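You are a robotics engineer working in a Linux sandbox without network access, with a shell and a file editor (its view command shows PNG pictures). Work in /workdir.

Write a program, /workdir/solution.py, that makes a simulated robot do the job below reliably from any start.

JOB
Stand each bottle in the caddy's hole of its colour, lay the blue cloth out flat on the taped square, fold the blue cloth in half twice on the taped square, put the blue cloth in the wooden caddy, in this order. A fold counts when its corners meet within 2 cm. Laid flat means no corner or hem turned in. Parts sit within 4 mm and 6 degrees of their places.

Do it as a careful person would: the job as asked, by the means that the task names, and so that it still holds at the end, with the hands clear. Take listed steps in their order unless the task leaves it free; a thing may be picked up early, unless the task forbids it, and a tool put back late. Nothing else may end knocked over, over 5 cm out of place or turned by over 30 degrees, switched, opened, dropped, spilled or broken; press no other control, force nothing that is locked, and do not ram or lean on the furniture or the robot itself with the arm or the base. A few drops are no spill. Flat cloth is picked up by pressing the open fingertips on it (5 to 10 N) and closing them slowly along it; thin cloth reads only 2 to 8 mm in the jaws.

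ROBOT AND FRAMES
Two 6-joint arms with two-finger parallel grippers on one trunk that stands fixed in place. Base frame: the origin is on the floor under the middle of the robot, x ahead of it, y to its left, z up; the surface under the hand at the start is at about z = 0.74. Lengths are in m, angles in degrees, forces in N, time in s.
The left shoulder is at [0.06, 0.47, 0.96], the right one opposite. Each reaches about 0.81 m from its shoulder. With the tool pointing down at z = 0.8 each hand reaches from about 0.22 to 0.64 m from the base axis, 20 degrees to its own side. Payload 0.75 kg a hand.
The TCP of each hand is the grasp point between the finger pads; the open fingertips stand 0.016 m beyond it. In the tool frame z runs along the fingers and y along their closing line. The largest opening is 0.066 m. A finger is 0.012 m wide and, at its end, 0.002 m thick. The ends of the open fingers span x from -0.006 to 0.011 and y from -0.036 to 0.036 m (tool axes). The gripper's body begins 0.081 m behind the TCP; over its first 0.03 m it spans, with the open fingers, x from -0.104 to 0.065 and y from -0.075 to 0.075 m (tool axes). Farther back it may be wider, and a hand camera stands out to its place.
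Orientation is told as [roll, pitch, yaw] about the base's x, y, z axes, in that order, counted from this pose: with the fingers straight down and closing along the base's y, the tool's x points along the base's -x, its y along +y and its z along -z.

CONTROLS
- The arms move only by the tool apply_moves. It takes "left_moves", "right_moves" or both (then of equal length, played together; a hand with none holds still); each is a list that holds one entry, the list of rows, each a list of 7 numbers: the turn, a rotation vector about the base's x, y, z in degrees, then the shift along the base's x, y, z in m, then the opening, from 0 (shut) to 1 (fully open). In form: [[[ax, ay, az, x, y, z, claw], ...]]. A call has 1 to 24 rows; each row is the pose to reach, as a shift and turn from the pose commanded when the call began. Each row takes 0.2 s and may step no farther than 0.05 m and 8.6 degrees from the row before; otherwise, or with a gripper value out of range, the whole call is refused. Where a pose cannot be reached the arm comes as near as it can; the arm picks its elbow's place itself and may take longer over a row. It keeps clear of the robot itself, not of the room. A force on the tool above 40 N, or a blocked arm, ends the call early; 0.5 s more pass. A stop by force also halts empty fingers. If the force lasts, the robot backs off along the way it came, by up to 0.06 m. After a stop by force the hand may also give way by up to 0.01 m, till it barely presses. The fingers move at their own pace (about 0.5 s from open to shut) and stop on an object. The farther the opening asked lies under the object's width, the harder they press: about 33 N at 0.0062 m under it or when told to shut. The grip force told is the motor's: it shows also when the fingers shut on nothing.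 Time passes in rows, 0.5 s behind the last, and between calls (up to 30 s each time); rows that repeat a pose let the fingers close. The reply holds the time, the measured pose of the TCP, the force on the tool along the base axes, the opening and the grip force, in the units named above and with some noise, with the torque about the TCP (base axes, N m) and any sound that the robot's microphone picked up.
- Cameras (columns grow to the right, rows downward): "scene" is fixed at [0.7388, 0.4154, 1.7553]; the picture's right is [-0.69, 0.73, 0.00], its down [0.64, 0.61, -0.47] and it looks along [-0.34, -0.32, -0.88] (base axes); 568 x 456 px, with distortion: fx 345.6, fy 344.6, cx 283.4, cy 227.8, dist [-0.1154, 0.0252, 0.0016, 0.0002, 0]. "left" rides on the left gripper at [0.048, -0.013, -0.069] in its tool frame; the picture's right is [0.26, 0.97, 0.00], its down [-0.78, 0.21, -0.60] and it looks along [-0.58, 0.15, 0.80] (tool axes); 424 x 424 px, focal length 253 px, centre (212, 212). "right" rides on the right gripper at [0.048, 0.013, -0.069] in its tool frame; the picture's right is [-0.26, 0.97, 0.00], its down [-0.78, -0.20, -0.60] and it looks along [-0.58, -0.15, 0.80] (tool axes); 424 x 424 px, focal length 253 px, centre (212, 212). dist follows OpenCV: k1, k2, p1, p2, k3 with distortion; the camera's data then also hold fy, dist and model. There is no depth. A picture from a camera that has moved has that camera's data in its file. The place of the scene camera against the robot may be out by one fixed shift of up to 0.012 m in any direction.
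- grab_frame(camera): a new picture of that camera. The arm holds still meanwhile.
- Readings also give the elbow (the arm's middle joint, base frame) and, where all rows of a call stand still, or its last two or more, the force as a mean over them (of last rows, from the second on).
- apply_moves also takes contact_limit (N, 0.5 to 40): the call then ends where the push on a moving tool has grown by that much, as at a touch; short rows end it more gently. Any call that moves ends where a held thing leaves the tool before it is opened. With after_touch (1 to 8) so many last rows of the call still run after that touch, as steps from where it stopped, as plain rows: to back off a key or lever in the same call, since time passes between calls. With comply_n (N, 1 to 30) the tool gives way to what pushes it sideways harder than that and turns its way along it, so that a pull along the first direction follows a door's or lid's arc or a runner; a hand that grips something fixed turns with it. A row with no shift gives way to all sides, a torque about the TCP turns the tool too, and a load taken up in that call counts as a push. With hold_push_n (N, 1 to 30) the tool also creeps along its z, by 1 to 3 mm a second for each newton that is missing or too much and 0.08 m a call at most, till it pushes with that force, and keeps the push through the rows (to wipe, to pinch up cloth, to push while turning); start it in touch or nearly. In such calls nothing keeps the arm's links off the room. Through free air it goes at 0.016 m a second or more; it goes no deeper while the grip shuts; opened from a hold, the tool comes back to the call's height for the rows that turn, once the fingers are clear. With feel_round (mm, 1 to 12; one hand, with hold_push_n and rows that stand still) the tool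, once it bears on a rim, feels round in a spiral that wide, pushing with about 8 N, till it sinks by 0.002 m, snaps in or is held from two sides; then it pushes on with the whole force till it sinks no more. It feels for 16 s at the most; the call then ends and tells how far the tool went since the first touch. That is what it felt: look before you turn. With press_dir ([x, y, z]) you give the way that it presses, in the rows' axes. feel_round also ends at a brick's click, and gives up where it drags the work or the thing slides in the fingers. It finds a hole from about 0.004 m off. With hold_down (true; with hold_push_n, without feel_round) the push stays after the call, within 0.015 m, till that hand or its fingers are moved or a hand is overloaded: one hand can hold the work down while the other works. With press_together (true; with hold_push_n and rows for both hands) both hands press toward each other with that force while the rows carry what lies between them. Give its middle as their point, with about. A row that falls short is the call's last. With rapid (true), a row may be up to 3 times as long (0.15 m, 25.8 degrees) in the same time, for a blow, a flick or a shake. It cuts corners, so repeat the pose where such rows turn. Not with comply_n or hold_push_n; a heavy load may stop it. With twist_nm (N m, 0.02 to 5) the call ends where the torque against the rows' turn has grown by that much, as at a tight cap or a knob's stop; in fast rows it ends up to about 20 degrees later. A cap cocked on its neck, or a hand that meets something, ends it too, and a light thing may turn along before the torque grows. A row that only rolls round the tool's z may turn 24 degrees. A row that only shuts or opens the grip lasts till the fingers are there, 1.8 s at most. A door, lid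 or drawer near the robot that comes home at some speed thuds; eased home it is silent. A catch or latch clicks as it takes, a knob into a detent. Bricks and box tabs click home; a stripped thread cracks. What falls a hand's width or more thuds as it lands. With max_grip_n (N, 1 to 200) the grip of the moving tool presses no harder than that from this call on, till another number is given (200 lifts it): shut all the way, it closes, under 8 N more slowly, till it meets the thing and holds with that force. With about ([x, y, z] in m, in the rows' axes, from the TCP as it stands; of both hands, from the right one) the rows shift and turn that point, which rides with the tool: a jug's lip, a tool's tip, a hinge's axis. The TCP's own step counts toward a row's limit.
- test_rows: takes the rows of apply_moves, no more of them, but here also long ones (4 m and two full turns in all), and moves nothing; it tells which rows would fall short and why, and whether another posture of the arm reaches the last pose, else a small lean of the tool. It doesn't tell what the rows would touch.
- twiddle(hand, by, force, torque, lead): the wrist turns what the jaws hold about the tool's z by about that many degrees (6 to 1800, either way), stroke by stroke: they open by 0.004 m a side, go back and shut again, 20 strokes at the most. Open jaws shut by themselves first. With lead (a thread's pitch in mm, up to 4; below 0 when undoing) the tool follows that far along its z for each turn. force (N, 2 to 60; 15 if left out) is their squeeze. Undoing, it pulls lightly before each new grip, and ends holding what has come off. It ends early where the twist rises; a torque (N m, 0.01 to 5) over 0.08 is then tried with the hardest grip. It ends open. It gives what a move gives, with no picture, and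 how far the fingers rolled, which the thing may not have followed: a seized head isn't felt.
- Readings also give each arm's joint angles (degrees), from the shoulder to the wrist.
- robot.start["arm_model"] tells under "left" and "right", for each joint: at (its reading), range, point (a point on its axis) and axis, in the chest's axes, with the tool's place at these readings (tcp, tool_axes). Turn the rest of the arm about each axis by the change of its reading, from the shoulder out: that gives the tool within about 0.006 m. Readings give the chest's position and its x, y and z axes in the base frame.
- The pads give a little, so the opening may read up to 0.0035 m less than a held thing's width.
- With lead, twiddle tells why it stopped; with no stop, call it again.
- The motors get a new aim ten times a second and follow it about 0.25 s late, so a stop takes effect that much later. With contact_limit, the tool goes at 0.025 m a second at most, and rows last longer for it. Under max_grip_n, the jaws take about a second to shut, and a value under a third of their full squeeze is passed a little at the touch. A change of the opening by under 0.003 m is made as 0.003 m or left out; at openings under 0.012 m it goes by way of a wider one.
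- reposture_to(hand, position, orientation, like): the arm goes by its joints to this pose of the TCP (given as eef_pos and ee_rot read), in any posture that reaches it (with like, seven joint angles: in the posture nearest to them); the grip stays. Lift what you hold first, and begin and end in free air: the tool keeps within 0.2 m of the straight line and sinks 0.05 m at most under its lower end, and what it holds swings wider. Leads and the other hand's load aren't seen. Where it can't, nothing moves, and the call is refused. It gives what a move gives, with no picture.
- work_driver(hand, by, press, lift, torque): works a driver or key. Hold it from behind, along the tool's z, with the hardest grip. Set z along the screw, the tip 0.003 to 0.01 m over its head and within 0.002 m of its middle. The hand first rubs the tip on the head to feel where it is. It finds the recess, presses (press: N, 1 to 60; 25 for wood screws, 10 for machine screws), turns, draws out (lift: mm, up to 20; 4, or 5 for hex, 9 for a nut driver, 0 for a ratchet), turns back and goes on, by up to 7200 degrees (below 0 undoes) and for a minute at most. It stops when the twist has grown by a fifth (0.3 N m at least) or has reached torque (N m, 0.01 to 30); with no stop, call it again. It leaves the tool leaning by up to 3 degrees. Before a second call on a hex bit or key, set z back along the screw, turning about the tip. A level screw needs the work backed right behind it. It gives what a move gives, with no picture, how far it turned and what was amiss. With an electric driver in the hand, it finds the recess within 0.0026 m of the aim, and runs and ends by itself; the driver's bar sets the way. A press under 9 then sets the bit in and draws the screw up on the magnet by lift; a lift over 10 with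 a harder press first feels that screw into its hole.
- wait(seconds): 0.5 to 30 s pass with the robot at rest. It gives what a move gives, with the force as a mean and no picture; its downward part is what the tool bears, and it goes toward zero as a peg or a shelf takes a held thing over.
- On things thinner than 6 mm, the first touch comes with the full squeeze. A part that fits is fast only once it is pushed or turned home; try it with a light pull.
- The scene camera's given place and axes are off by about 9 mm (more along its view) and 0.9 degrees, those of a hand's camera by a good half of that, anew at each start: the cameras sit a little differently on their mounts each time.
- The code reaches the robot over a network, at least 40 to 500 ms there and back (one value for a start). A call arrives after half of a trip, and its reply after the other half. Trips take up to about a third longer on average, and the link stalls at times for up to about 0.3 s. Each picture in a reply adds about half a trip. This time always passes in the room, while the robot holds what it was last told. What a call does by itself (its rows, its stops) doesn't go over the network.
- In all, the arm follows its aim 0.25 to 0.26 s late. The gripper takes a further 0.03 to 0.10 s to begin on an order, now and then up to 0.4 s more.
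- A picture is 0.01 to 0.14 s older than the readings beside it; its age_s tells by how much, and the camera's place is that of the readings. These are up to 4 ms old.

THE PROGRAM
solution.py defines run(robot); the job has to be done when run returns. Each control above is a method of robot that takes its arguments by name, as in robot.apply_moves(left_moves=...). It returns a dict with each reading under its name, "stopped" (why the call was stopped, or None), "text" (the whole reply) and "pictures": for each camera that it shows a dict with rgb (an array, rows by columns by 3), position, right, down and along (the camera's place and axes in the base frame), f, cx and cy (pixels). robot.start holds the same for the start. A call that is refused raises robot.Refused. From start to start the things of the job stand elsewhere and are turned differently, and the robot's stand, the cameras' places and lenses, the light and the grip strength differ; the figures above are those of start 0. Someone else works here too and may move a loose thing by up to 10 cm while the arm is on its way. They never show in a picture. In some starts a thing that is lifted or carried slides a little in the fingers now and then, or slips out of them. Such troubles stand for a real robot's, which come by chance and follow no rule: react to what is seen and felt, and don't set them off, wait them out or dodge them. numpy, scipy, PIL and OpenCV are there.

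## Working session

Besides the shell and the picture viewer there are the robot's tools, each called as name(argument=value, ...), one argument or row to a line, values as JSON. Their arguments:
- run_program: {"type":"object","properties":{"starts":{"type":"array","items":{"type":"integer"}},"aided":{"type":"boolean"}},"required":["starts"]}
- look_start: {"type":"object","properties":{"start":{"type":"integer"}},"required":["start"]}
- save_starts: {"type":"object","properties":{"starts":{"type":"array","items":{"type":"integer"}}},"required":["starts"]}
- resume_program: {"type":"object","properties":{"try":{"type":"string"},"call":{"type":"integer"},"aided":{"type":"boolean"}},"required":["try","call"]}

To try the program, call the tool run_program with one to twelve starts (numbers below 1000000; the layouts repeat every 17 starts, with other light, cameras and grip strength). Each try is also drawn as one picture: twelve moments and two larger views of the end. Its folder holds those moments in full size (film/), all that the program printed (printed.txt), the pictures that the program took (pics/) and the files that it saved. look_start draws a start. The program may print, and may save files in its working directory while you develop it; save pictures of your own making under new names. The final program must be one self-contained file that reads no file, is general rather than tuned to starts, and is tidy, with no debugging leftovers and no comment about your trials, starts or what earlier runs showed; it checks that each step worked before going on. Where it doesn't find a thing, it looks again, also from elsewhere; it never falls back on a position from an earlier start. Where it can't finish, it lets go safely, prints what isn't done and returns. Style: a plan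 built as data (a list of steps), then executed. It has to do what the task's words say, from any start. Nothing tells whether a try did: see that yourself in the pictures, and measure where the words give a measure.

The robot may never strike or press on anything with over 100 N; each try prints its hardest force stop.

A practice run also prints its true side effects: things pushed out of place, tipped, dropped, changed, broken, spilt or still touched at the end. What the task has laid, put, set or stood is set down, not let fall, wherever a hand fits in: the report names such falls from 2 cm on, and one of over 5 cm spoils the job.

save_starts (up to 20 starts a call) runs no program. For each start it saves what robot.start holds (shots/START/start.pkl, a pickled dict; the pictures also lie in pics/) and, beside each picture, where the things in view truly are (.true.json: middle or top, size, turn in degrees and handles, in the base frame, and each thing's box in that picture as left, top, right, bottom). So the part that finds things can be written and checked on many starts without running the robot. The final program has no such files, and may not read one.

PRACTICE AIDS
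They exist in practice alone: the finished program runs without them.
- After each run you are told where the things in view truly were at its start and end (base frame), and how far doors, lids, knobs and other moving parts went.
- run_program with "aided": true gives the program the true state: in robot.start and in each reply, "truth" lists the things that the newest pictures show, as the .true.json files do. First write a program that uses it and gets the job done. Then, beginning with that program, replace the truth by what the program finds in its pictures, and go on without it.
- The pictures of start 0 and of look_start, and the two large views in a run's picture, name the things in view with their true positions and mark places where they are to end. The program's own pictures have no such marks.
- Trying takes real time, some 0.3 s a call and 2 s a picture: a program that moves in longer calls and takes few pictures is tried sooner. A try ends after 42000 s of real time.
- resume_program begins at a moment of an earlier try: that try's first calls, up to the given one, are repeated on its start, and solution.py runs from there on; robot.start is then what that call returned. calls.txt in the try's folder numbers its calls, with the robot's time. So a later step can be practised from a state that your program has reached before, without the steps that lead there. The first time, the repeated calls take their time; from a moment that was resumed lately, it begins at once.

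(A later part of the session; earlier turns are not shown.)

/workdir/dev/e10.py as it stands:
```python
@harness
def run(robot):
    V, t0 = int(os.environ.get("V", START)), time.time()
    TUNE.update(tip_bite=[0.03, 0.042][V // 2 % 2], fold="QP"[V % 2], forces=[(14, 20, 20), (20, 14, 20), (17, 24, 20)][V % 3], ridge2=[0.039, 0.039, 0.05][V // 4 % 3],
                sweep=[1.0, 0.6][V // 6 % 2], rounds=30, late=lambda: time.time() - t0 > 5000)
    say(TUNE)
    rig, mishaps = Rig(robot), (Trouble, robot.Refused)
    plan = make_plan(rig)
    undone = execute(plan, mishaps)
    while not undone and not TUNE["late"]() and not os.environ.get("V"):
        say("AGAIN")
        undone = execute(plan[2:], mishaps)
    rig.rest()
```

```bash
cd /workdir && ls dev runs | head -120 && wc -l dev/m*.py dev/e10.py
```

```text
dev:
build.py
cam.py
devlog.py
dl.py
e1.py
e10.py
e2.py
e5.py
e6.py
e7.py
e8.py
e9.py
kin.py
lib0.py
m1_core.py
m2_see_bottles.py
m3_see_cloth.py
m4_bottles.py
m5_cloth.py
m6_plan.py
mock.py
o.sh
old
q.sh
r1.py
r10.py
r1a.py
r2.py
r3.py
r4.py
r5.py
r6.py
r7.py
rq.py
sheet.py
t1.py
t10.py
t11.py
t12.py
t13.py
t14.py
t15.py
t16.py
t17.py
t18.py
t19.py
t2.py
t20.py
t21.py
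t22.py
t23.py
t24.py
t25.py
t26.py
t27.py
t28.py
t29.py
t3.py
t30.py
t31.py
t32.py
t33.py
t34.py
t35.py
t36.py
t4.py
t40.py
t41.py
t42.py
t43.py
t44.py
t45.py
t5.py
t50.py
t51.py
t52.py
t6.py
t7.py
t8.py
t9.py
x0.py

runs:
002_start0
003_start0
003_start2
003_start3
004_start0
004_start1
004_start11
004_start16
004_start2
004_start3
004_start4
004_start5
004_start6
004_start7
004_start8
004_start9
005_start0
005_start1
005_start10
005_start11
005_start12
005_start2
005_start3
005_start4
005_start5
005_start6
005_start7
005_start8
006_start0
006_start1
006_start2
006_start3
006_start4
006_start5
006_start6
006_start7
   711 dev/m1_core.py
   284 dev/m2_see_bottles.py
   123 dev/m3_see_cloth.py
   207 dev/m4_bottles.py
   529 dev/m5_cloth.py
    63 dev/m6_plan.py
    77 dev/mock.py
    13 dev/e10.py
  2007 total
```

```bash
cd /workdir && cat dev/m5*.py
```

```text
# ---------------------------------------------------------------- handling the cloth

TUNE = dict(bites=(0.023, 0.028), insets=(0.016, 0.035), tip_bite=0.03, fold="Q", theta=22, stow_bite=0.034, sweep=1.0, leans=(30, -22), forces=(14, 18, 22), ridge2=0.039)
HOVER, HANG = 0.09, 0.37
INSET, PRESS, CLOTH_GRIP, LAYER = 0.016, 7.0, 16.0, 0.002
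TABLE_EDGE = -0.21
# A ridge is pinched up this wide and this far from the cloth's edge; with two layers in it, it reads thicker than DOUBLE.
RIDGE, RIDGE_INSET, DOUBLE = 0.039, 0.02, 0.003
# Where the left hand goes to look for the cloth, and the right hand likewise: place and heading.
SEARCH = (((-0.05, 0.3), 0), ((-0.05, 0.12), -30), ((-0.08, 0.5), 40))


def overlooking(hand):
    return to([-0.08, SIDE[hand] * 0.21, TABLE + 0.35], tool(-SIDE[hand] * 90, 10), 1.0)


def tilted(R, way, degrees):
    """The axes R with the wrist swung toward the heading way."""
    return exp_rot(np.radians(degrees) * np.r_[along(way + 90), 0]) @ R


class Pinch:
    """Where and how a hand presses its open fingertips down, inset from a place on the cloth's edge."""

    def __init__(self, arm, edge, outward, inset, opening, yaw, lean, layers):
        self.arm, self.hand, self.edge, self.outward, self.inset = arm, arm.name, edge, outward, inset
        self.opening, self.yaw, self.lean, self.layers = opening, yaw, lean, layers
        self.R, self.vertex, self.berth = tool(yaw, lean), None, 0.0
        # How hard it presses, how far the hand follows the outer finger, and how thick the catch must read.
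        self.force, self.sweep, self.least = PRESS, 0.0, 0.0004

    @property
    def place(self):
        return self.edge - self.inset * self.outward

    @cached_property
    def shape(self):
        return hand_shape(at(self.place), self.R, self.opening)

    @property
    def awkwardness(self):
        return abs(self.lean) / 20 + max(0.0, abs(wrap(self.yaw - self.arm.facing(self.place))) - 100) / 40


class EdgePinch(Pinch):
    """One fingertip on the table beside the cloth's edge, the other bite inside it. sense: which finger is outside."""

    def __init__(self, arm, edge, outward, bite, sense, lean, layers=1, vertex=None, margin=0.02):
        opening = min(JAW, bite + margin)
        super().__init__(arm, edge, outward, bite - opening / 2, opening, heading(outward) - 90 * sense, lean, layers)
        self.R, self.bite, self.sense, self.vertex = tilted(self.R, heading(outward), 1 + layers), bite, sense, vertex


class RidgePinch(Pinch):
    """Both fingertips on the cloth, on either side of a line that is to become a fold."""

    def __init__(self, arm, edge, outward, yaw, lean, layers, width=RIDGE):
        super().__init__(arm, edge, outward, RIDGE_INSET, width, yaw, lean, layers)
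        self.berth = 0.02


def easiest(pinches):
    if not pinches:
        raise Trouble("the cloth is out of reach")
    return min(pinches, key=lambda pinch: pinch.awkwardness)


class Carry:
    """The hands that hold the cloth, moved as one. way: the heading across the held edge or ridge."""

    def __init__(self, arms, way, stretch=0.0):
        self.middle, self.way = np.mean([arm.aim[0][:2] for arm in arms], 0), way
        self.holds = {}
        for arm in arms:
            offset = np.r_[arm.aim[0][:2] - self.middle, 0]
            self.holds[arm.name] = offset + stretch / 2 * unit(offset), arm.aim[1]

    def leg(self, middle, height, way, tilt=0.0, step=0.025):
        turn = exp_rot(np.radians(way - self.way) * UP)
        return leg(step, **{hand: to(at(middle, height) + turn @ offset, tilted(turn @ R, way, tilt))
                            for hand, (offset, R) in self.holds.items()})

    def hoist(self, height, goal, way, tilt=0.0):
        """The legs that lift the cloth till it hangs free, and swing it round to a place."""
        shares = np.linspace(0, 1, 5)
        return [self.leg(self.middle, 0.5 * height, self.way),
                *(self.leg(self.middle + s * (goal - self.middle), height, self.way + s * (way - self.way), s * tilt) for s in shares),
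                leg(rows=2, **{hand: to() for hand in self.holds})]


class Cloth:
    """Both hands' work on the cloth."""

    def __init__(self, rig, bottles):
        self.rig, self.bottles, self.arms = rig, bottles, rig.arms
        self.chance = np.random.default_rng(START)
        self.seen, self.seen_at = None, None
        self.spreads, self.near_misses, self.thin_ridges, self.flat_sides = 0, 0, 0, CLOTH

    # Looking.

    def outline(self):
        """The cloth on and around the square, seen anew if a hand has moved since."""
        if self.seen_at != self.rig.moves:
            self.rig.move(leg(**{hand: overlooking(hand) for hand in HANDS}), leg(rows=2, left=to(), right=to()))
            self.seen, self.seen_at = Outline([self.rig.look(hand) for hand in HANDS]), self.rig.moves
            report_cloth(self.seen)  #dev
        return self.seen

    def find(self):
        """The cloth wherever it lies."""
        heap = Outline([self.rig.look("scene")], (0.05, 0.0), 0.65)
        for place, yaw in SEARCH:
            if heap.area > HEAP_AREA:
                break
            self.rig.move(leg(**{h: to(at(np.array(place) * [1, SIDE[h]], 0.35), tool(SIDE[h] * yaw), 1.0) for h in HANDS}),
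                          leg(left=to(), right=to()))
            heap = max((Outline([self.rig.look(h)], (0.05, 0.0), 0.65) for h in HANDS), key=lambda found: found.area)
        if heap.area < HEAP_AREA:
            raise Trouble("the blue cloth is not to be seen")
        return heap

    def aim_anew(self, pinch):
        """Corrects a pinch by a look from close above."""
        near = Outline([self.rig.look(pinch.hand)], pinch.place, 0.16)
        SPY.log[-1]["tag"] = "hover"  #dev
        if pinch.vertex is not None:
            shifts = [v.place - pinch.vertex.place for v in near.vertices if v.outward @ pinch.vertex.outward > 0.8]
            shift = min(shifts, key=np.linalg.norm, default=np.ones(2))
            if np.linalg.norm(shift) < 0.018:
                pinch.edge = pinch.edge + shift
                say("   vertex shift", pinch.hand, np.round(shift * 1000, 1))  #dev
                return
        steps = np.arange(0.025, -0.025, -0.001)
        inside = [step for step in steps if near.found and near.depth(pinch.edge + step * pinch.outward) > 0]
        say("   edge shift", pinch.hand, np.round(inside[:1], 3))  #dev
        if not inside or inside[0] == steps[0]:
            raise Trouble("the cloth's edge is not where it was")
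        pinch.edge = pinch.edge + inside[0] * pinch.outward

    # Pinching.

    def pinches(self, hand, edge, outward, bite, senses=(1, -1), **more):
        """The pinches at an edge that the arm can make clear of the caddy and its bottles."""
        options = [EdgePinch(self.arms[hand], edge, outward, bite, sense, lean, **more)
                   for sense, lean in product(senses, (0, 8, 16, 24, 32, -8, -16))]
        return [pinch for pinch in options if pinch.place[0] > TABLE_EDGE + 0.02 and self.is_clear(pinch.shape)
                and all(pinch.arm.reaches(at(pinch.place, height), pinch.R) for height in (0, 0.04))]

    def is_clear(self, shape):
        caddy, low = self.bottles.caddy, shape[shape[:, 2] < TABLE + RIM + 0.008, :2]
        return self.bottles.clearance(shape) > 0.012 and not (caddy.covers(low, 0.008) & ~caddy.in_tray(low, -0.008)).any()

    def holds(self, hand):
        return self.arms[hand].claw < 0.01 and self.arms[hand].opening > 0.0004

    def check_holds(self, hands):
        if not all(self.holds(hand) for hand in hands):
            raise Trouble("the cloth is not in the fingers")

    def approach(self, *pinches):
        """Goes over the places to pinch and looks at them again."""
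        self.rig.move(leg(**{p.hand: to(at(p.place + p.berth * p.outward, HOVER), p.R, 1.0) for p in pinches}),
                      leg(**{p.hand: to() for p in pinches}))
        for pinch in pinches:
            self.aim_anew(pinch)

    def persist(self, *legs, **options):
        """Plays the legs; the robot takes cloth that settles in the fingers for a thing that is lost."""
        for _ in range(3):
            try:
                return self.rig.move(*legs, **options)
            except Stopped as stop:
                if "left the tool" not in str(stop):
                    raise
                legs = legs[-1:]

    def take(self, *pinches):
        """Presses the open fingertips down, shuts them slowly and lifts a little."""
        rig, hands = self.rig, [pinch.hand for pinch in pinches]

        def goals(height=0.0, shut=0.0, push=None):
            floors = {p: p.layers * LAYER / 2 + CADDY_FLOOR * self.bottles.caddy.in_tray(p.place) for p in pinches}
            return {p.hand: to(at(p.place - p.sweep * shut * p.opening / 2 * p.outward, floors[p] + height), p.R,
                               (1 - shut) * p.opening / JAW, push[p.hand] if push else 0.0) for p in pinches}

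        rig.move(leg(0.03, **goals(0.02)), leg(0.01, **goals(0.007)))
        rig.settle(hands, 0.0015)
        rig.move(leg(**goals()), free=False)
        push = rig.press({p.hand: p.force for p in pinches})
        start = {p.hand: (p.arm.pose()[0], p.arm.force[2]) for p in pinches}  #dev
        self.persist(leg(rows=5, **goals(0.0, 1 - 0.013 / min(p.opening for p in pinches), push)), free=False, max_grip_n=200)
        push = {p.hand: push[p.hand] * PRESS / p.force for p in pinches}
        self.persist(leg(**goals(0.0, 1.0, push)), leg(rows=2, **goals(0.0, 1.0, push)), free=False, max_grip_n=CLOTH_GRIP)
        for p in pinches:  #dev
            say("   shut", p.hand, "lean", p.lean, "op", round(p.arm.opening * 1000, 1), "grip", p.arm.grip, "off", np.round((start[p.hand][0] - at(p.place)) * 1000, 1), "slid", np.round((p.arm.pose()[0] - start[p.hand][0])[:2] * 1000, 1), "F", start[p.hand][1], p.arm.force[2])  #dev
        if not all(p.arm.opening > p.least for p in pinches):
            [rig.look(h, "missed") for h in hands]  #dev
            rig.move(leg(rows=5, **goals(push=push)), leg(**goals(push=push)), leg(0.015, **goals(0.03)), free=False)
            raise Trouble("the fingers have not caught the cloth")
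        self.persist(leg(0.012, rows=2, **{h: to(at(self.arms[h].pose()[0], 0.026), claw=0.0) for h in hands}))
        for pinch in pinches:  #dev
            rig.look(pinch.hand, "up"); report_hold(pinch)  #dev
        self.check_holds(hands)

    def let_go(self, hands):
        """Opens the fingers a little and draws them off the cloth, the way they point."""
        def drawn(back, rise, more):
            return {h: to(self.arms[h].aim[0] - back * self.arms[h].pose()[1][:, 2] + rise * UP,
                          claw=(self.arms[h].opening + more) / JAW) for h in hands}

        say("   set", cloth_mm(), spread_of(), "tilt", [np.round(np.degrees(np.arcsin(self.arms[h].pose()[1][:2, 2]))).tolist() for h in hands])  #dev
        self.rig.move(leg(rows=2, **drawn(0, 0.002, 0.012)), leg(**{h: to() for h in hands}), leg(0.012, **drawn(0.035, 0.002, 0.012)),
                      leg(0.03, **drawn(0.05, 0.06, 0.028)), free=False)
        [self.rig.look(h, "off") for h in hands]  #dev

    def heap_on_square(self, hand):
        """Carries the cloth that hangs from one hand to the square, and draws it out there."""
        mirror = [1, SIDE[hand]]
        self.rig.move(leg(0.03, **{hand: to(at(self.arms[hand].aim[0], 0.3))}), leg(**{OTHER[hand]: resting(OTHER[hand])}),
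                      leg(**{hand: to(at(np.array([-0.1, -0.05]) * mirror, 0.27), tool(-45 * SIDE[hand]))}),
                      leg(0.035, **{hand: to(at(np.array([0.03, 0.05]) * mirror, 0.05))}),
                      leg(0.03, **{hand: to(at(np.array([0.07, 0.08]) * mirror, 0.02))}))
        self.let_go([hand])

    def set_free(self):
        """Lays down what the hands still hold, and lifts them off."""
        holding = [hand for hand in HANDS if self.holds(hand)]
        places = {hand: self.arms[hand].aim[0] for hand in HANDS}
        empty = {h: to(at(places[h], max(0.14, places[h][2] - TABLE)), claw=1.0) for h in HANDS if h not in holding}
        if empty:
            self.rig.move(leg(rows=2, **{h: to(claw=max(self.arms[h].claw, 0.5)) for h in empty}), leg(0.03, **empty))
        if len(holding) == 1 and (places[holding[0]][2] > TABLE + 0.1 or (np.abs(places[holding[0]][:2]) > SQUARE_HALF).any()):
            self.heap_on_square(holding[0])
        elif holding:
            middle = np.mean([places[h][:2] for h in holding], 0)
            shift = np.clip(middle, -0.08, 0.08) - middle
            self.rig.move(leg(0.03, **{h: to(places[h] + np.r_[shift / 2, 0]) for h in holding}),
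                          leg(0.03, **{h: to(at(places[h][:2] + shift, 0.015)) for h in holding}), free=False)
            self.let_go(holding)

    def draw_in(self, carry, length, y, glide, tilt):
        """Lets the hanging cloth down beyond the table's edge and draws it in; the edge smooths its lower corners."""
        self.rig.look("scene", "hang"); say("   hang", cloth_mm(), spread_of())  #dev
        self.check_holds(HANDS)
        stations = ((-0.03, length - 0.005), (-0.012, length - 0.04), (0.2 * length, 0.45 * length),
                    (0.45 * length, 0.27 * length), (length - 0.008, glide))
        return [carry.leg([TABLE_EDGE + x, y], height, 0, tilt, 0.008 + length / 14) for x, height in stations]

    # Bringing it to the square.

    def middle_pinch(self, heap):
        """A pinch with both fingertips on the cloth, as near its middle as may be."""
        spots = [spot for spot in grid(heap.centre, 0.16, 0.02) if heap.depth(spot) > 0.012]
        for spot in sorted(spots, key=lambda spot: dist(spot, heap.centre)):
            hand = HANDS[int(spot[1] < 0)]
            ways = [along(self.arms[hand].facing(spot) + 90 + turn) for turn in (0, -45, 45)]
            options = [pinch for way in ways for pinch in self.pinches(hand, spot + 0.013 * way, way, 0.046, [1], layers=2)]
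            if options:
                return easiest(options)
        raise Trouble("the cloth is out of reach")

    def fetch(self):
        """Takes the cloth by its middle and lays it on the square."""
        pinch = self.middle_pinch(self.find())
        for height in (0.22, 0.14):
            hand = pinch.hand
            self.rig.move(leg(**{hand: to(at(pinch.place, height), pinch.R, 1.0), OTHER[hand]: resting(OTHER[hand])}), leg(**{hand: to()}))
            heap = Outline([self.rig.look(hand)], pinch.place, 0.22)
            if not heap.found:
                raise Trouble("the cloth is not where it was")
            pinch = self.middle_pinch(heap)
        say("FETCH", pinch.hand, pinch.place)  #dev
        self.rig.move(leg(**{pinch.hand: to(at(pinch.place, HOVER), pinch.R, 1.0)}))
        self.take(pinch)
        self.heap_on_square(pinch.hand)

    # Opening it up.

    def trail(self, hand):
        """Lets the cloth hang from one hand and draws it out across the square; the other hand then looks."""
< truncated lines 282-284 >
...)
        R = tool(heading(way) - 90 * side)
        self.rig.move(leg(**{hand: to(at((self.arms[hand].aim[0][:2] + start) / 2, 0.25)), other: resting(other)}),
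                      leg(**{hand: to(at(start, HANG), R)}), leg(rows=3, **{hand: to()}),
                      leg(0.035, **{hand: to(at(end - 0.11 * way, 0.04))}), leg(0.03, **{hand: to(at(end, 0.02))}))
        self.check_holds([hand])
        self.rig.move(leg(**{other: overlooking(other)}), leg(**{other: to()}))
        outline = Outline([self.rig.look(other)])
        SPY.log[-1]["tag"] = "trail"  #dev
        return outline

    def tip_pinches(self, hand, vertex):
        """The pinches at a pointed place, each with how little it is liked."""
        return [(pinch.awkwardness + abs(turn) / 25 + 1.5 * (pinch.sense != SIDE[hand]), pinch) for turn in (0, -25, 25)
                for pinch in self.pinches(hand, vertex.place, along(heading(vertex.outward) + turn), TUNE["tip_bite"], vertex=vertex)]

    def first_hold(self, outline):
        options = [(min(vertex.unlike_corner, 6.0) + cost / 2 + self.chance.random(), pinch)
                   for vertex in sorted(outline.vertices, key=lambda v: v.unlike_corner)[:5]
                   for hand in HANDS for cost, pinch in self.tip_pinches(hand, vertex)]
        return min(options, key=lambda option: option[0], default=(0, None))[1]

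    def second_hold(self, holder, outline):
        """Where the free hand takes the trailing cloth, and how long the trail is."""
        p, R = holder.pose()
        length = np.linalg.norm(outline.points - p[:2], axis=1).max() if outline.found else 0.0
        options = []
        for vertex in outline.vertices:
            span, flaw = dist(vertex.place, p[:2]), min(vertex.unlike_corner, 4.0) / 2
            dislike = flaw + 60 * (length - span)
            if length > 0.29:
                dislike = min(dislike + 1.5, 2 * flaw + 60 * max(0.0, span - 0.265) + 100 * max(0.0, 0.21 - span))
            if dislike < 6:
                options += [(dislike + cost / 3, pinch) for cost, pinch in self.tip_pinches(OTHER[holder.name], vertex)
                            if cdist(pinch.shape, hand_shape(p, R)).min() > 0.035]
        if not options:
            raise Trouble("the trailing cloth shows no tip to take")
        return min(options, key=lambda option: option[0])[1], length

    def open_up(self, held):
        """Passes the cloth from hand to hand by its lowest tip till both hold it far apart, and lays it out."""
        say("OPEN UP", held.hand, np.round(held.edge, 3), round(held.vertex.unlike_corner, 1))  #dev
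        self.rig.move(leg(**{OTHER[held.hand]: resting(OTHER[held.hand])}))
        self.approach(held)
        self.take(held)
        for passes in range(4):
            second, length = self.second_hold(held.arm, self.trail(held.hand))
            report_hold(held); say("TRAIL", round(length, 3), (np.round(second.edge, 3), round(dist(second.edge, held.arm.pose()[0][:2]), 3), round(second.vertex.angle), round(second.vertex.unlike_corner, 1)))  #dev
            self.approach(second)
            self.take(second)
            if length > 0.24 or passes == 3:
                break
            self.let_go([held.hand])
            held = second
        carry = self.hang_taut(dict.fromkeys(HANDS, tool(0)), 0.36)
        self.rig.move(*self.draw_in(carry, 0.25, 0.0, 0.04, 0), carry.leg([0.11, 0], 0.03, 0), free=False)
        self.let_go(HANDS)

    def hang_taut(self, axes, widest):
        """Lets the cloth hang between both hands beyond the table's edge, and draws them apart till it is taut."""
        rig, arms = self.rig, self.arms
        left, right = (arms[h].pose()[0][:2] for h in HANDS)
        width, turn, goal = dist(left, right) - 0.01, wrap(heading(left - right) - 90), np.array([TABLE_EDGE - 0.025, 0.0])

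        def pair(middle, height, share=1.0):
            goals = {}
            for h in HANDS:
                p = at(middle + SIDE[h] * width / 2 * along(90 + (1 - share) * turn), height)
                spin = arms[h].yaw_of(at(goal), axes[h]) - arms[h].yaw_of(*arms[h].aim)
                goals[h] = to(p, between((*arms[h].aim, 0, 0), (p, axes[h], 0, 0), [share], spin)[0][1])
            return goals

        rig.move(leg(0.03, **pair((left + right) / 2, 0.14, 0.0)), leg(**pair((left + right) / 4 + 0.3 * goal, 0.24, 0.5)),
                 leg(**pair(0.6 * goal, 0.3)), leg(**pair(goal, 0.29)))
        while width < widest:
            self.check_holds(HANDS)
            width += 0.012
            rig.move(leg(rows=2, **pair(goal, 0.29)), free=False)
            reached = dist(*(arms[h].pose()[0] for h in HANDS))
            say("   stretch", round(width, 3), round(reached, 3), [arms[h].force.tolist() for h in HANDS], [arms[h].opening for h in HANDS])  #dev
            if reached < width - 0.009:
                return Carry(arms.values(), 0, reached - 0.001 - width)
        return Carry(arms.values(), 0)

    def hem_pinches(self, left, right, outward, bite, inset):
        """The best two pinches for the hem between two corners, with how little they are liked; or None."""
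        options = []
        for hand, corner, other in (("left", left, right), ("right", right, left)):
            inward = unit(other.place - corner.place)
            sense = 1 if wrap(heading(outward) - heading(inward)) > 0 else -1
            options.append(self.pinches(hand, corner.place + inset * inward, outward, bite, [sense], vertex=corner if inset == INSET else None))
        pairs = [(sum(abs(pinch.lean - 16) / 30 for pinch in pair), pair) for pair in product(*options)
                 if cdist(pair[0].shape, pair[1].shape).min() > 0.045]
        return min(pairs, key=lambda option: option[0], default=None)

    def best_hem(self, outline):
        """The two pinches for the likeliest hem that the hands can take, or None."""
        options, bite = [], self.chance.choice(TUNE["bites"])
        inset = self.chance.choice(TUNE["insets"]) if outline.area > 0.6 * CLOTH.prod() else INSET
        self.inset = inset
        for doubt, first, second in sorted(outline.hems(), key=lambda hem: hem[0])[:6]:
            outward = along(heading(second.place - first.place) - 90)
            best = self.hem_pinches(*sorted((first, second), key=lambda vertex: -vertex.place[1]), outward, bite, inset)
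            say("  hem", round(doubt, 1), np.round(first.place, 3), np.round(second.place, 3), best and (round(best[0], 1), [p.lean for p in best[1]]))  #dev
            if best:
                options.append((doubt + best[0] / 2 + (1 + self.spreads) * self.chance.random(), best[1]))
        return min(options, key=lambda option: option[0], default=(0, None))[1]

    def spread(self, pair):
        """Takes the cloth by the ends of one hem and lays it out."""
        say("SPREAD", round(self.inset * 1000), "bite", pair[0].bite, "sense", pair[0].sense, [np.round(p.edge, 3) for p in pair])  #dev
        self.approach(*pair)
        self.take(*pair)
        carry = self.hang_taut({p.hand: tool(-90 * SIDE[p.hand], max(p.lean, 8)) for p in pair}, 0.277 - 2 * self.inset)
        depth = np.clip(CLOTH.sum() - dist(*(arm.pose()[0] for arm in self.arms.values())) - 2 * self.inset, *CLOTH)
        end = depth - CLOTH.mean() / 2 - pair[0].bite - 0.005
        self.rig.move(*self.draw_in(carry, 0.25, 0.0, 0.045, 25), carry.leg([end - 0.008, 0], 0.045, 0, 25, 0.02),
                      carry.leg([end, 0], 0.035, 0, 25, 0.012), free=False)
        [self.rig.look(h, "laid") for h in HANDS]  #dev
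        self.let_go(HANDS)

    def is_flat(self):
        outline, slack = self.outline(), 0.007 + 0.001 * min(self.near_misses, 4)
        flat = outline.found and outline.is_spread(slack) and outline.gaps.max() < 0.005 + slack and outline.is_on_square()
        if flat:
            self.flat_sides = outline.sides
        return flat

    def flatten(self):
        """Does the next thing toward a cloth that lies flat on the square."""
        outline = self.outline()
        if outline.area < HEAP_AREA or np.abs(outline.centre).max() > SQUARE_HALF.min():
            return self.fetch()
        self.near_misses += outline.is_spread(0.015)
        pair = (self.spreads < 4 or outline.is_spread(0.015)) and outline.area > 0.42 * CLOTH.prod() and self.best_hem(outline)
        self.spreads = self.spreads + 1 if pair else 0
        if pair:
            return self.spread(pair)
        held = self.first_hold(outline)
        return self.open_up(held) if held else self.fetch()

    # Folding: the line of the fold is pinched up and lifted, so that the two halves hang together.

    def fold_once(self):
        say("FOLD 1", TUNE["fold"])  #dev
        outline = self.outline()
        near_right, far_right, far_left, near_left = outline.box
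        left, right = (near_left + far_left) / 2, (near_right + far_right) / 2
        across = unit(left - right)
        leans = {"P": (0, 24), "Q": (16, 16)}[TUNE["fold"]]
        pair = (RidgePinch(self.arms["left"], left, across, heading(-across), leans[0], 1),
                RidgePinch(self.arms["right"], right, -across, heading(across), leans[1], 1))
        self.approach(*pair)
        self.take(*pair)
        length, ahead = (outline.sides[0] - RIDGE) / 2, outline.sides[0] / 4 - RIDGE / 2 + 0.004
        if TUNE["fold"] == "P":
            carry, way = Carry(self.arms.values(), heading(across) + 90, 0.004), 120
            end = np.array([-0.015, 0.02]) + ahead * along(way)
            self.rig.move(*carry.hoist(length + 0.025, end - 0.16 * along(way), way))
            self.rig.look("scene", "hang"); say("   hang", cloth_mm(), spread_of())  #dev
            self.check_holds(HANDS)
            stations = ((0.16, length + 0.012, 0), (0.07, length - 0.016, 0), (0.05, 0.68 * length, 6), (0.018, 0.3 * length, 16), (0, 0.008, 20))
            self.rig.move(*(carry.leg(end - back * along(way), height, way, tilt, 0.016) for back, height, tilt in stations), free=False)
        else:
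            carry, way = Carry(self.arms.values(), heading(across) - 90, 0.004), -TUNE["theta"]
            centre = np.array([-0.166 + 0.064 * np.cos(np.radians(way)) - 0.137 * np.sin(np.radians(way)), -0.022])
            end, on = centre + ahead * along(way), np.array([TABLE_EDGE + length, -0.025])
            self.rig.move(*carry.hoist(0.14, np.array([TABLE_EDGE - 0.033, on[1]]), 0, 25))
            self.rig.move(*self.draw_in(carry, length, on[1], 0.02, 25),
                          *(carry.leg(on + s * (end - on), 0.02, s * way, 25, 0.018) for s in (0.3, 0.6, 0.94)),
                          carry.leg(end, 0.008, way, 25, 0.008), free=False)
        self.let_go(HANDS)

    def is_folded(self, parts):
        outline = self.outline()
        excess = np.sort(outline.sides) - np.sort(self.flat_sides / parts) if outline.found else np.ones(2)
        return (np.abs(excess) < 0.013).all() and outline.area > 0.85 * outline.sides.prod()

    def is_halved(self):
        return self.is_folded([2, 1])

    def fold_twice(self):
        outline = self.outline()
        middles = (outline.box + np.roll(outline.box, 1, 0)) / 2
        ends = middles[::2] if dist(*middles[::2]) < dist(*middles[1::2]) else middles[1::2]
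        left, right = sorted(ends, key=lambda end: end @ [1, -1])
        across = unit(left - right)
        width = TUNE["ridge2"]
        pair = (RidgePinch(self.arms["left"], left, across, heading(-across), TUNE["leans"][0], 2, width),
                RidgePinch(self.arms["right"], right, -across, heading(-across), TUNE["leans"][1], 2, width))
        hems = pair[TUNE["fold"] == "P"]
        hems.force = TUNE["forces"][min(self.thin_ridges, 2)]
        if self.thin_ridges < 2:
            hems.least = DOUBLE
        say("FOLD 2", np.round(left, 3), np.round(right, 3), round(heading(-across)), hems.force)  #dev
        self.approach(*pair)
        self.thin_ridges += 1
        self.take(*pair)
        self.thin_ridges = 0
        length, carry = (outline.sides.max() - width) / 2, Carry(self.arms.values(), heading(across) - 90, 0.004)
        self.rig.move(*carry.hoist(length + 0.03, np.array([TABLE_EDGE - 0.033, 0.0]), 0, 25))
        self.rig.move(*self.draw_in(carry, length, 0.0, 0.022, 25), carry.leg([-0.006, 0], 0.022, 0, 25, 0.018),
                      carry.leg([0, 0], 0.011, 0, 25, 0.008), free=False)
        self.let_go(HANDS)

    def is_quartered(self):
        return self.is_folded([2, 2])

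    # Putting it away.

    def stow(self):
        """Takes the folded cloth by its last fold and draws it over the caddy's rim into the tray."""
        say("STOW")  #dev
        outline, caddy = self.outline(), self.bottles.caddy
        near_right, far_right, far_left, near_left = outline.box
        edge, outward = (far_left + far_right) / 2, unit(far_right - near_right)
        pinch = easiest(self.pinches("right", edge, outward, TUNE["stow_bite"], [-1], layers=4, margin=0.01))
        pinch.sweep = TUNE["sweep"]
        self.rig.move(leg(left=resting("left")))
        self.approach(pinch)
        self.take(pinch)
        length, way = outline.sides[0] - pinch.bite, caddy.yaw - 90
        carry = Carry([pinch.arm], heading(outward))

        def station(advance, height, tilt, step=0.016):
            return carry.leg(caddy.tray + advance * along(way), height, way, tilt, step)

        # The bend that takes the cloth, trailing on the table, to the front of the tray.
        ends = np.array([carry.middle, carry.middle + 0.07 * outward, caddy.tray - 0.33 * along(way), caddy.tray - 0.2 * along(way)])
        bend = [carry.leg(np.array([(1 - s) ** 3, 3 * s * (1 - s) ** 2, 3 * s * s * (1 - s), s ** 3]) @ ends, 0.028,
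                          carry.way + (way - carry.way) * s ** 1.5, min(25, 80 * s), 0.016) for s in np.linspace(0.1, 1, 10)]
        self.rig.move(*bend, station(-0.15, RIM + 0.033, 25))
        self.rig.look("scene", "hang"); self.rig.look("right", "hangr"); say("   hang", cloth_mm(), spread_of())  #dev
        self.check_holds(["right"])
        self.rig.move(station(-0.09, RIM + 0.033, 25), station(-0.03, 0.042, 25), station(length / 2 - 0.016, 0.03, 25),
                      station(length / 2 - 0.008, CADDY_FLOOR + 0.01, 25, 0.008), free=False)
        self.let_go(["right"])

    def is_stowed(self):
        if self.seen_at == self.rig.moves and self.is_quartered() and self.outline().is_on_square():
            return False
        caddy = self.bottles.caddy
        self.rig.move(leg(right=to(at(caddy.tray, 0.2), tool(caddy.yaw), 1.0)), leg(rows=2, right=to()))
        outline = Outline([self.rig.look("right")], caddy.tray, 0.2, CADDY_FLOOR + 4 * LAYER)
        SPY.log[-1]["tag"] = "end"; say("END", cloth_mm(), spread_of(), outline.found and (np.round(outline.sides, 3), np.round(outline.gaps, 3)))  #dev
        return outline.area > HEAP_AREA and caddy.in_tray(outline.points, 0.004).all()
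```

```bash
cd /workdir && sed -n 278,288p dev/m5_cloth.py; cat dev/m6_plan.py dev/m3_see_cloth.py dev/e10.py dev/t50.py
```

```text
    # Opening it up.

    def trail(self, hand):
        """Lets the cloth hang from one hand and draws it out across the square; the other hand then looks."""
        other, side = OTHER[hand], SIDE[hand]
        start, end = np.array([-0.18, -0.14 * side]), np.array([0.11, 0.17 * side])
        way = unit(end - start)
        R = tool(heading(way) - 90 * side)
        self.rig.move(leg(**{hand: to(at((self.arms[hand].aim[0][:2] + start) / 2, 0.25)), other: resting(other)}),
                      leg(**{hand: to(at(start, HANG), R)}), leg(rows=3, **{hand: to()}),
                      leg(0.035, **{hand: to(at(end - 0.11 * way, 0.04))}), leg(0.03, **{hand: to(at(end, 0.02))}))
# ---------------------------------------------------------------- the plan

class Step(NamedTuple):
    """One part of the job. act is repeated till is_done sees its result; set_free tidies up after a mishap."""

    name: str
    is_done: Callable
    act: Callable
    set_free: Callable
    tries: int
    # Whether the step can only begin on what the one before it has left.
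    builds_on_last: bool = False


def make_plan(rig):
    bottles = Bottles(rig)
    cloth = Cloth(rig, bottles)
    return [
        Step("find the taped square", rig.has_bearings, rig.get_bearings, rig.rest, 3),
        Step("stand each bottle in its hole", bottles.all_stand, bottles.stand_next, bottles.set_free, 20),
        Step("lay the cloth flat on the square", cloth.is_flat, cloth.flatten, cloth.set_free, TUNE.get("rounds", 40)),
        Step("fold the cloth in half", cloth.is_halved, cloth.fold_once, cloth.set_free, 8, True),
        Step("fold the cloth in half again", cloth.is_quartered, cloth.fold_twice, cloth.set_free, 8, True),
        Step("put the cloth in the caddy", cloth.is_stowed, cloth.stow, cloth.set_free, 6, True),
        Step("take the hands clear", rig.is_resting, rig.rest, rig.rest, 2),
    ]


def execute(plan, mishaps):
    """Works through the plan, going back where an earlier result is lost; gives the steps left undone."""
    index, tries = 0, [0] * len(plan)
    while index < len(plan):
        step = plan[index]
        try:
            if step.is_done():
                say("DONE", step.name); SPY.save()  #dev
                index += 1
                continue
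            if step.builds_on_last and not plan[index - 1].is_done():
                index -= 1
                continue
            if tries[index] < step.tries and not TUNE.get("late", bool)():
                step.act()
        except mishaps as mishap:
            print(f"{step.name}: {mishap}")
            say("MISHAP", step.name, mishap)  #dev
            for _ in range(3):
                with suppress(*mishaps):
                    step.set_free()
                    break
        tries[index] += 1
        if tries[index] > step.tries:
            break
    return plan[index:]


def run(robot):
    rig, mishaps = Rig(robot), (Trouble, robot.Refused)
    undone = execute(make_plan(rig), mishaps)
    if undone:
        with suppress(*mishaps):
            rig.rest()
    print("Not done: " + "; ".join(step.name for step in undone) if undone else "All steps are done.")
# ---------------------------------------------------------------- seeing the cloth

CLOTH = np.array([0.256, 0.274])
HEAP_AREA, STRIDE = 0.006, 0.002


def blueness(view):
    """Per pixel: about 1 on the blue cloth, 0 or less on the table and the other things."""
    red, green, blue = np.moveaxis(view.log - view.grey, -1, 0)
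    return np.minimum(blue - red, 2.6 * (blue - green))


def side_of(points):
    """The line through a stretch of outline, its direction from first to last, and how much it wavers."""
    line = fit_line(points)
    way = np.array([line[1], -line[0]])
    return line, way * np.sign(way @ (points[-1] - points[0]) + 1e-12), float(np.std(points @ line[:2]))


class Vertex:
    """A pointed place of an outline, with the ways along its two sides."""

    def __init__(self, points, index):
        self.index = index
        sides = [side_of(points[(index + sign * np.arange(3, 18)) % len(points)]) for sign in (-1, 1)]
        self.ways = np.array([side[1] for side in sides])
        self.angle = (heading(self.ways[0]) - heading(self.ways[1])) % 360
        self.outward = -along(heading(self.ways[1]) + self.angle / 2)
        self.apex = crossing(sides[0][0], sides[1][0])
        self.blunt = float(np.linalg.norm(points - self.apex, axis=1).min())
        self.waver = sides[0][2] + sides[1][2]
        self.place = self.apex if self.blunt < 0.005 else points[index]

    @property
    def unlike_corner(self):
        """Below about 2 for a corner of the cloth that lies free."""
        return abs(self.angle - 88) / 15 + max(0.0, self.blunt - 0.0015) / 0.0015 + self.waver / 0.0012


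class Outline:
    """The cloth's outline on the table, anticlockwise, as far as all the views agree on it."""

    def __init__(self, views, centre=(0.0, 0.0), reach=0.32, height=0.002):
        cell = reach / 250
        run = np.arange(-250, 251) * cell
        places = at(np.asarray(centre)[:2] + np.stack(np.meshgrid(run, run), -1), height)
        blue = np.full(places.shape[:2], np.inf)
        for view in views:
            shade, clear = np.moveaxis(view.sample(np.dstack([blueness(view), view.clear]), places), -1, 0)
            blue = np.where(clear > 0.99, np.minimum(blue, shade), blue)
        unseen = np.isinf(blue)
        unseen[[0, -1]] = unseen[:, [0, -1]] = True
        mask = cv2.morphologyEx((~unseen & (blue > 0.27)).astype(np.uint8), cv2.MORPH_CLOSE, np.ones((3, 3), np.uint8))
        contours = cv2.findContours(mask, cv2.RETR_EXTERNAL, cv2.CHAIN_APPROX_NONE)[0]
        contour = max(contours, key=cv2.contourArea, default=None)
        self.area = 0.0 if contour is None else cv2.contourArea(contour) * cell ** 2
        self.found, self.vertices = self.area > 0.0008, []
        if not self.found:
            return
        moments = cv2.moments(contour)
        self.centre = places[0, 0, :2] + cell * np.array([moments["m10"], moments["m01"]]) / moments["m00"]
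        ring = gaussian_filter1d(contour[::-1, 0].astype(float), 0.0012 / cell, axis=0, mode="wrap")
        lengths = np.r_[0, np.cumsum(np.linalg.norm(np.diff(ring, axis=0), axis=1))] * cell
        ring = np.stack([np.interp(np.arange(0, lengths[-1], STRIDE), lengths, column) for column in ring.T], -1)
        self.points = places[0, 0, :2] + cell * ring
        self.true_edge = read_pixels(cv2.dilate(unseen.astype(np.float32), np.ones((5, 5), np.uint8)), ring) < 0.01
        back, on = np.roll(self.points, 10, 0) - self.points, np.roll(self.points, -10, 0) - self.points
        angles = np.degrees(np.arctan2(back[:, 1], back[:, 0]) - np.arctan2(on[:, 1], on[:, 0])) % 360
        pointed = (angles < 145) & (angles == minimum_filter1d(angles, 19, mode="wrap"))
        pointed &= minimum_filter1d(self.true_edge, 21, mode="wrap")
        self.vertices = [Vertex(self.points, index) for index in np.flatnonzero(pointed)]

    def depth(self, place):
        """How far a place lies inside the outline; below zero outside it."""
        return cv2.pointPolygonTest(self.points.astype(np.float32) * 1000, tuple(1000 * float(x) for x in place[:2]), True) / 1000

    def hems(self):
        """(doubt, corner, corner) for the pairs of vertices that may be the two ends of one hem, anticlockwise."""
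        found = []
        for first, second in permutations(self.vertices, 2):
            chord, length = second.place - first.place, dist(second.place, first.place)
            aims = abs(wrap(heading(first.ways[1]) - heading(chord))) + abs(wrap(heading(second.ways[0]) - heading(-chord)))
            stretch = np.roll(self.points, -first.index, 0)[:(second.index - first.index) % len(self.points) + 1]
            bulge = np.abs((stretch - first.place) @ along(heading(chord) - 90)).max()
            misfit = max(0.0, CLOTH[0] - length) / 0.02 + max(0.0, length - CLOTH[1]) / 0.005
            flaws = sorted(min(vertex.unlike_corner, 5.0) for vertex in (first, second))
            doubt = aims / 18 + min(bulge, 0.04) / 0.025 + misfit + flaws[0] / 1.5 + flaws[1] / 4
            if doubt < 7.5:
                found.append((doubt, first, second))
        return found

    @cached_property
    def box(self):
        """The near right, far right, far left and near left corner of the smallest rectangle around the outline."""
        corners = cv2.boxPoints(cv2.minAreaRect(self.points.astype(np.float32) * 1000)).astype(float) / 1000
        return np.array(sorted(corners, key=lambda corner: (heading(corner - corners.mean(0)) + 180) % 360))

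    @property
    def sides(self):
        """The box's length away from the robot, and across."""
        return np.linalg.norm(self.box[[1, 3]] - self.box[0], axis=1)

    @property
    def skew(self):
        return heading(self.box[1] - self.box[0])

    @property
    def gaps(self):
        """How far the box's corners lie off the cloth."""
        return np.array([-self.depth(corner) for corner in self.box])

    def corners(self):
        """The vertices at the box's four corners."""
        if len(self.vertices) < 4:
            raise Trouble("the cloth shows no four corners")
        return [min(self.vertices, key=lambda vertex: dist(vertex.place, corner)) for corner in self.box]

    def is_spread(self, slack):
        """Whether the outline is as long and as wide as the whole cloth, and fills its box."""
        return (np.sort(self.sides) > CLOTH - slack).all() and self.area > (0.965 - 4 * slack) * self.sides.prod()

    def is_on_square(self):
        return (np.abs(self.points).max(0) < SQUARE_HALF + 0.005).all() and abs(self.skew) < 12
@harness
def run(robot):
    V, t0 = int(os.environ.get("V", START)), time.time()
    TUNE.update(tip_bite=[0.03, 0.042][V // 2 % 2], fold="QP"[V % 2], forces=[(14, 20, 20), (20, 14, 20), (17, 24, 20)][V % 3], ridge2=[0.039, 0.039, 0.05][V // 4 % 3],
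                sweep=[1.0, 0.6][V // 6 % 2], rounds=30, late=lambda: time.time() - t0 > 5000)
    say(TUNE)
    rig, mishaps = Rig(robot), (Trouble, robot.Refused)
    plan = make_plan(rig)
    undone = execute(plan, mishaps)
    while not undone and not TUNE["late"]() and not os.environ.get("V"):
        say("AGAIN")
        undone = execute(plan[2:], mishaps)
    rig.rest()
"""spread statistics of a run"""
import sys,re,glob,ast,numpy as np
run=sys.argv[1]
for f in sorted(glob.glob(f'/workdir/runs/{run}_start*/out.txt')):
    L=open(f).read().split('\n'); print('==',f.split('/')[-2], re.findall(r"'tip_bite': [0-9.]+|'fold': '.'",L[0]))
    cur=''
    for l in L:
        t=l.split('] ',1)[-1].strip()
        if t.startswith('SPREAD'): m=t.split(); cur=f'S{m[1]} b{float(m[3])*1000:.0f} s{m[5]}'
        elif t.startswith('OPEN UP'): cur='O'
        elif t.startswith('FETCH'): cur='F'
        elif t.startswith('FOLD 1'): cur='F1'
        elif t.startswith('FOLD 2'): cur='F2 '+t.split()[-1]
        elif t.startswith('STOW'): cur='STOW'
        elif t.startswith('shut'): cur+=' '+t.split()[1][0]+t.split()[5]
        elif t.startswith('TRAIL'): cur+=' T'+t.split()[1]
        elif t.startswith('MISHAP') and cur: cur+=' !'+('left' if 'left the tool' in t else 'miss' if 'caught' in t else t[-30:])
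        elif t.startswith('SURVEY') or t.startswith('END'):
            C=np.array(ast.literal_eval(re.search(r'\[\[.*?\]\]',t).group(0)))
            D=np.linalg.norm(C[:,None]-C,axis=2)[np.triu_indices(4,1)].round().astype(int)
            if t.startswith('END'): print('  ',cur,'-> END',D); cur=''; continue
            op=float(t.split()[2]); tail=t.split('area')[1].replace(' ','')
            o=np.argsort(np.arctan2(*(C[:,:2]-C[:,:2].mean(0)).T[::-1]))
            print('  ',l.split()[0],cur,'->',op,*([tail[4:],'z',C[o,2]] if op>0.85 else [tail[4:],np.sort(D)[:2]] if cur.startswith('F1') else [tail[4:],D] if cur.startswith(('F2','STOW')) else [])); cur=''
```

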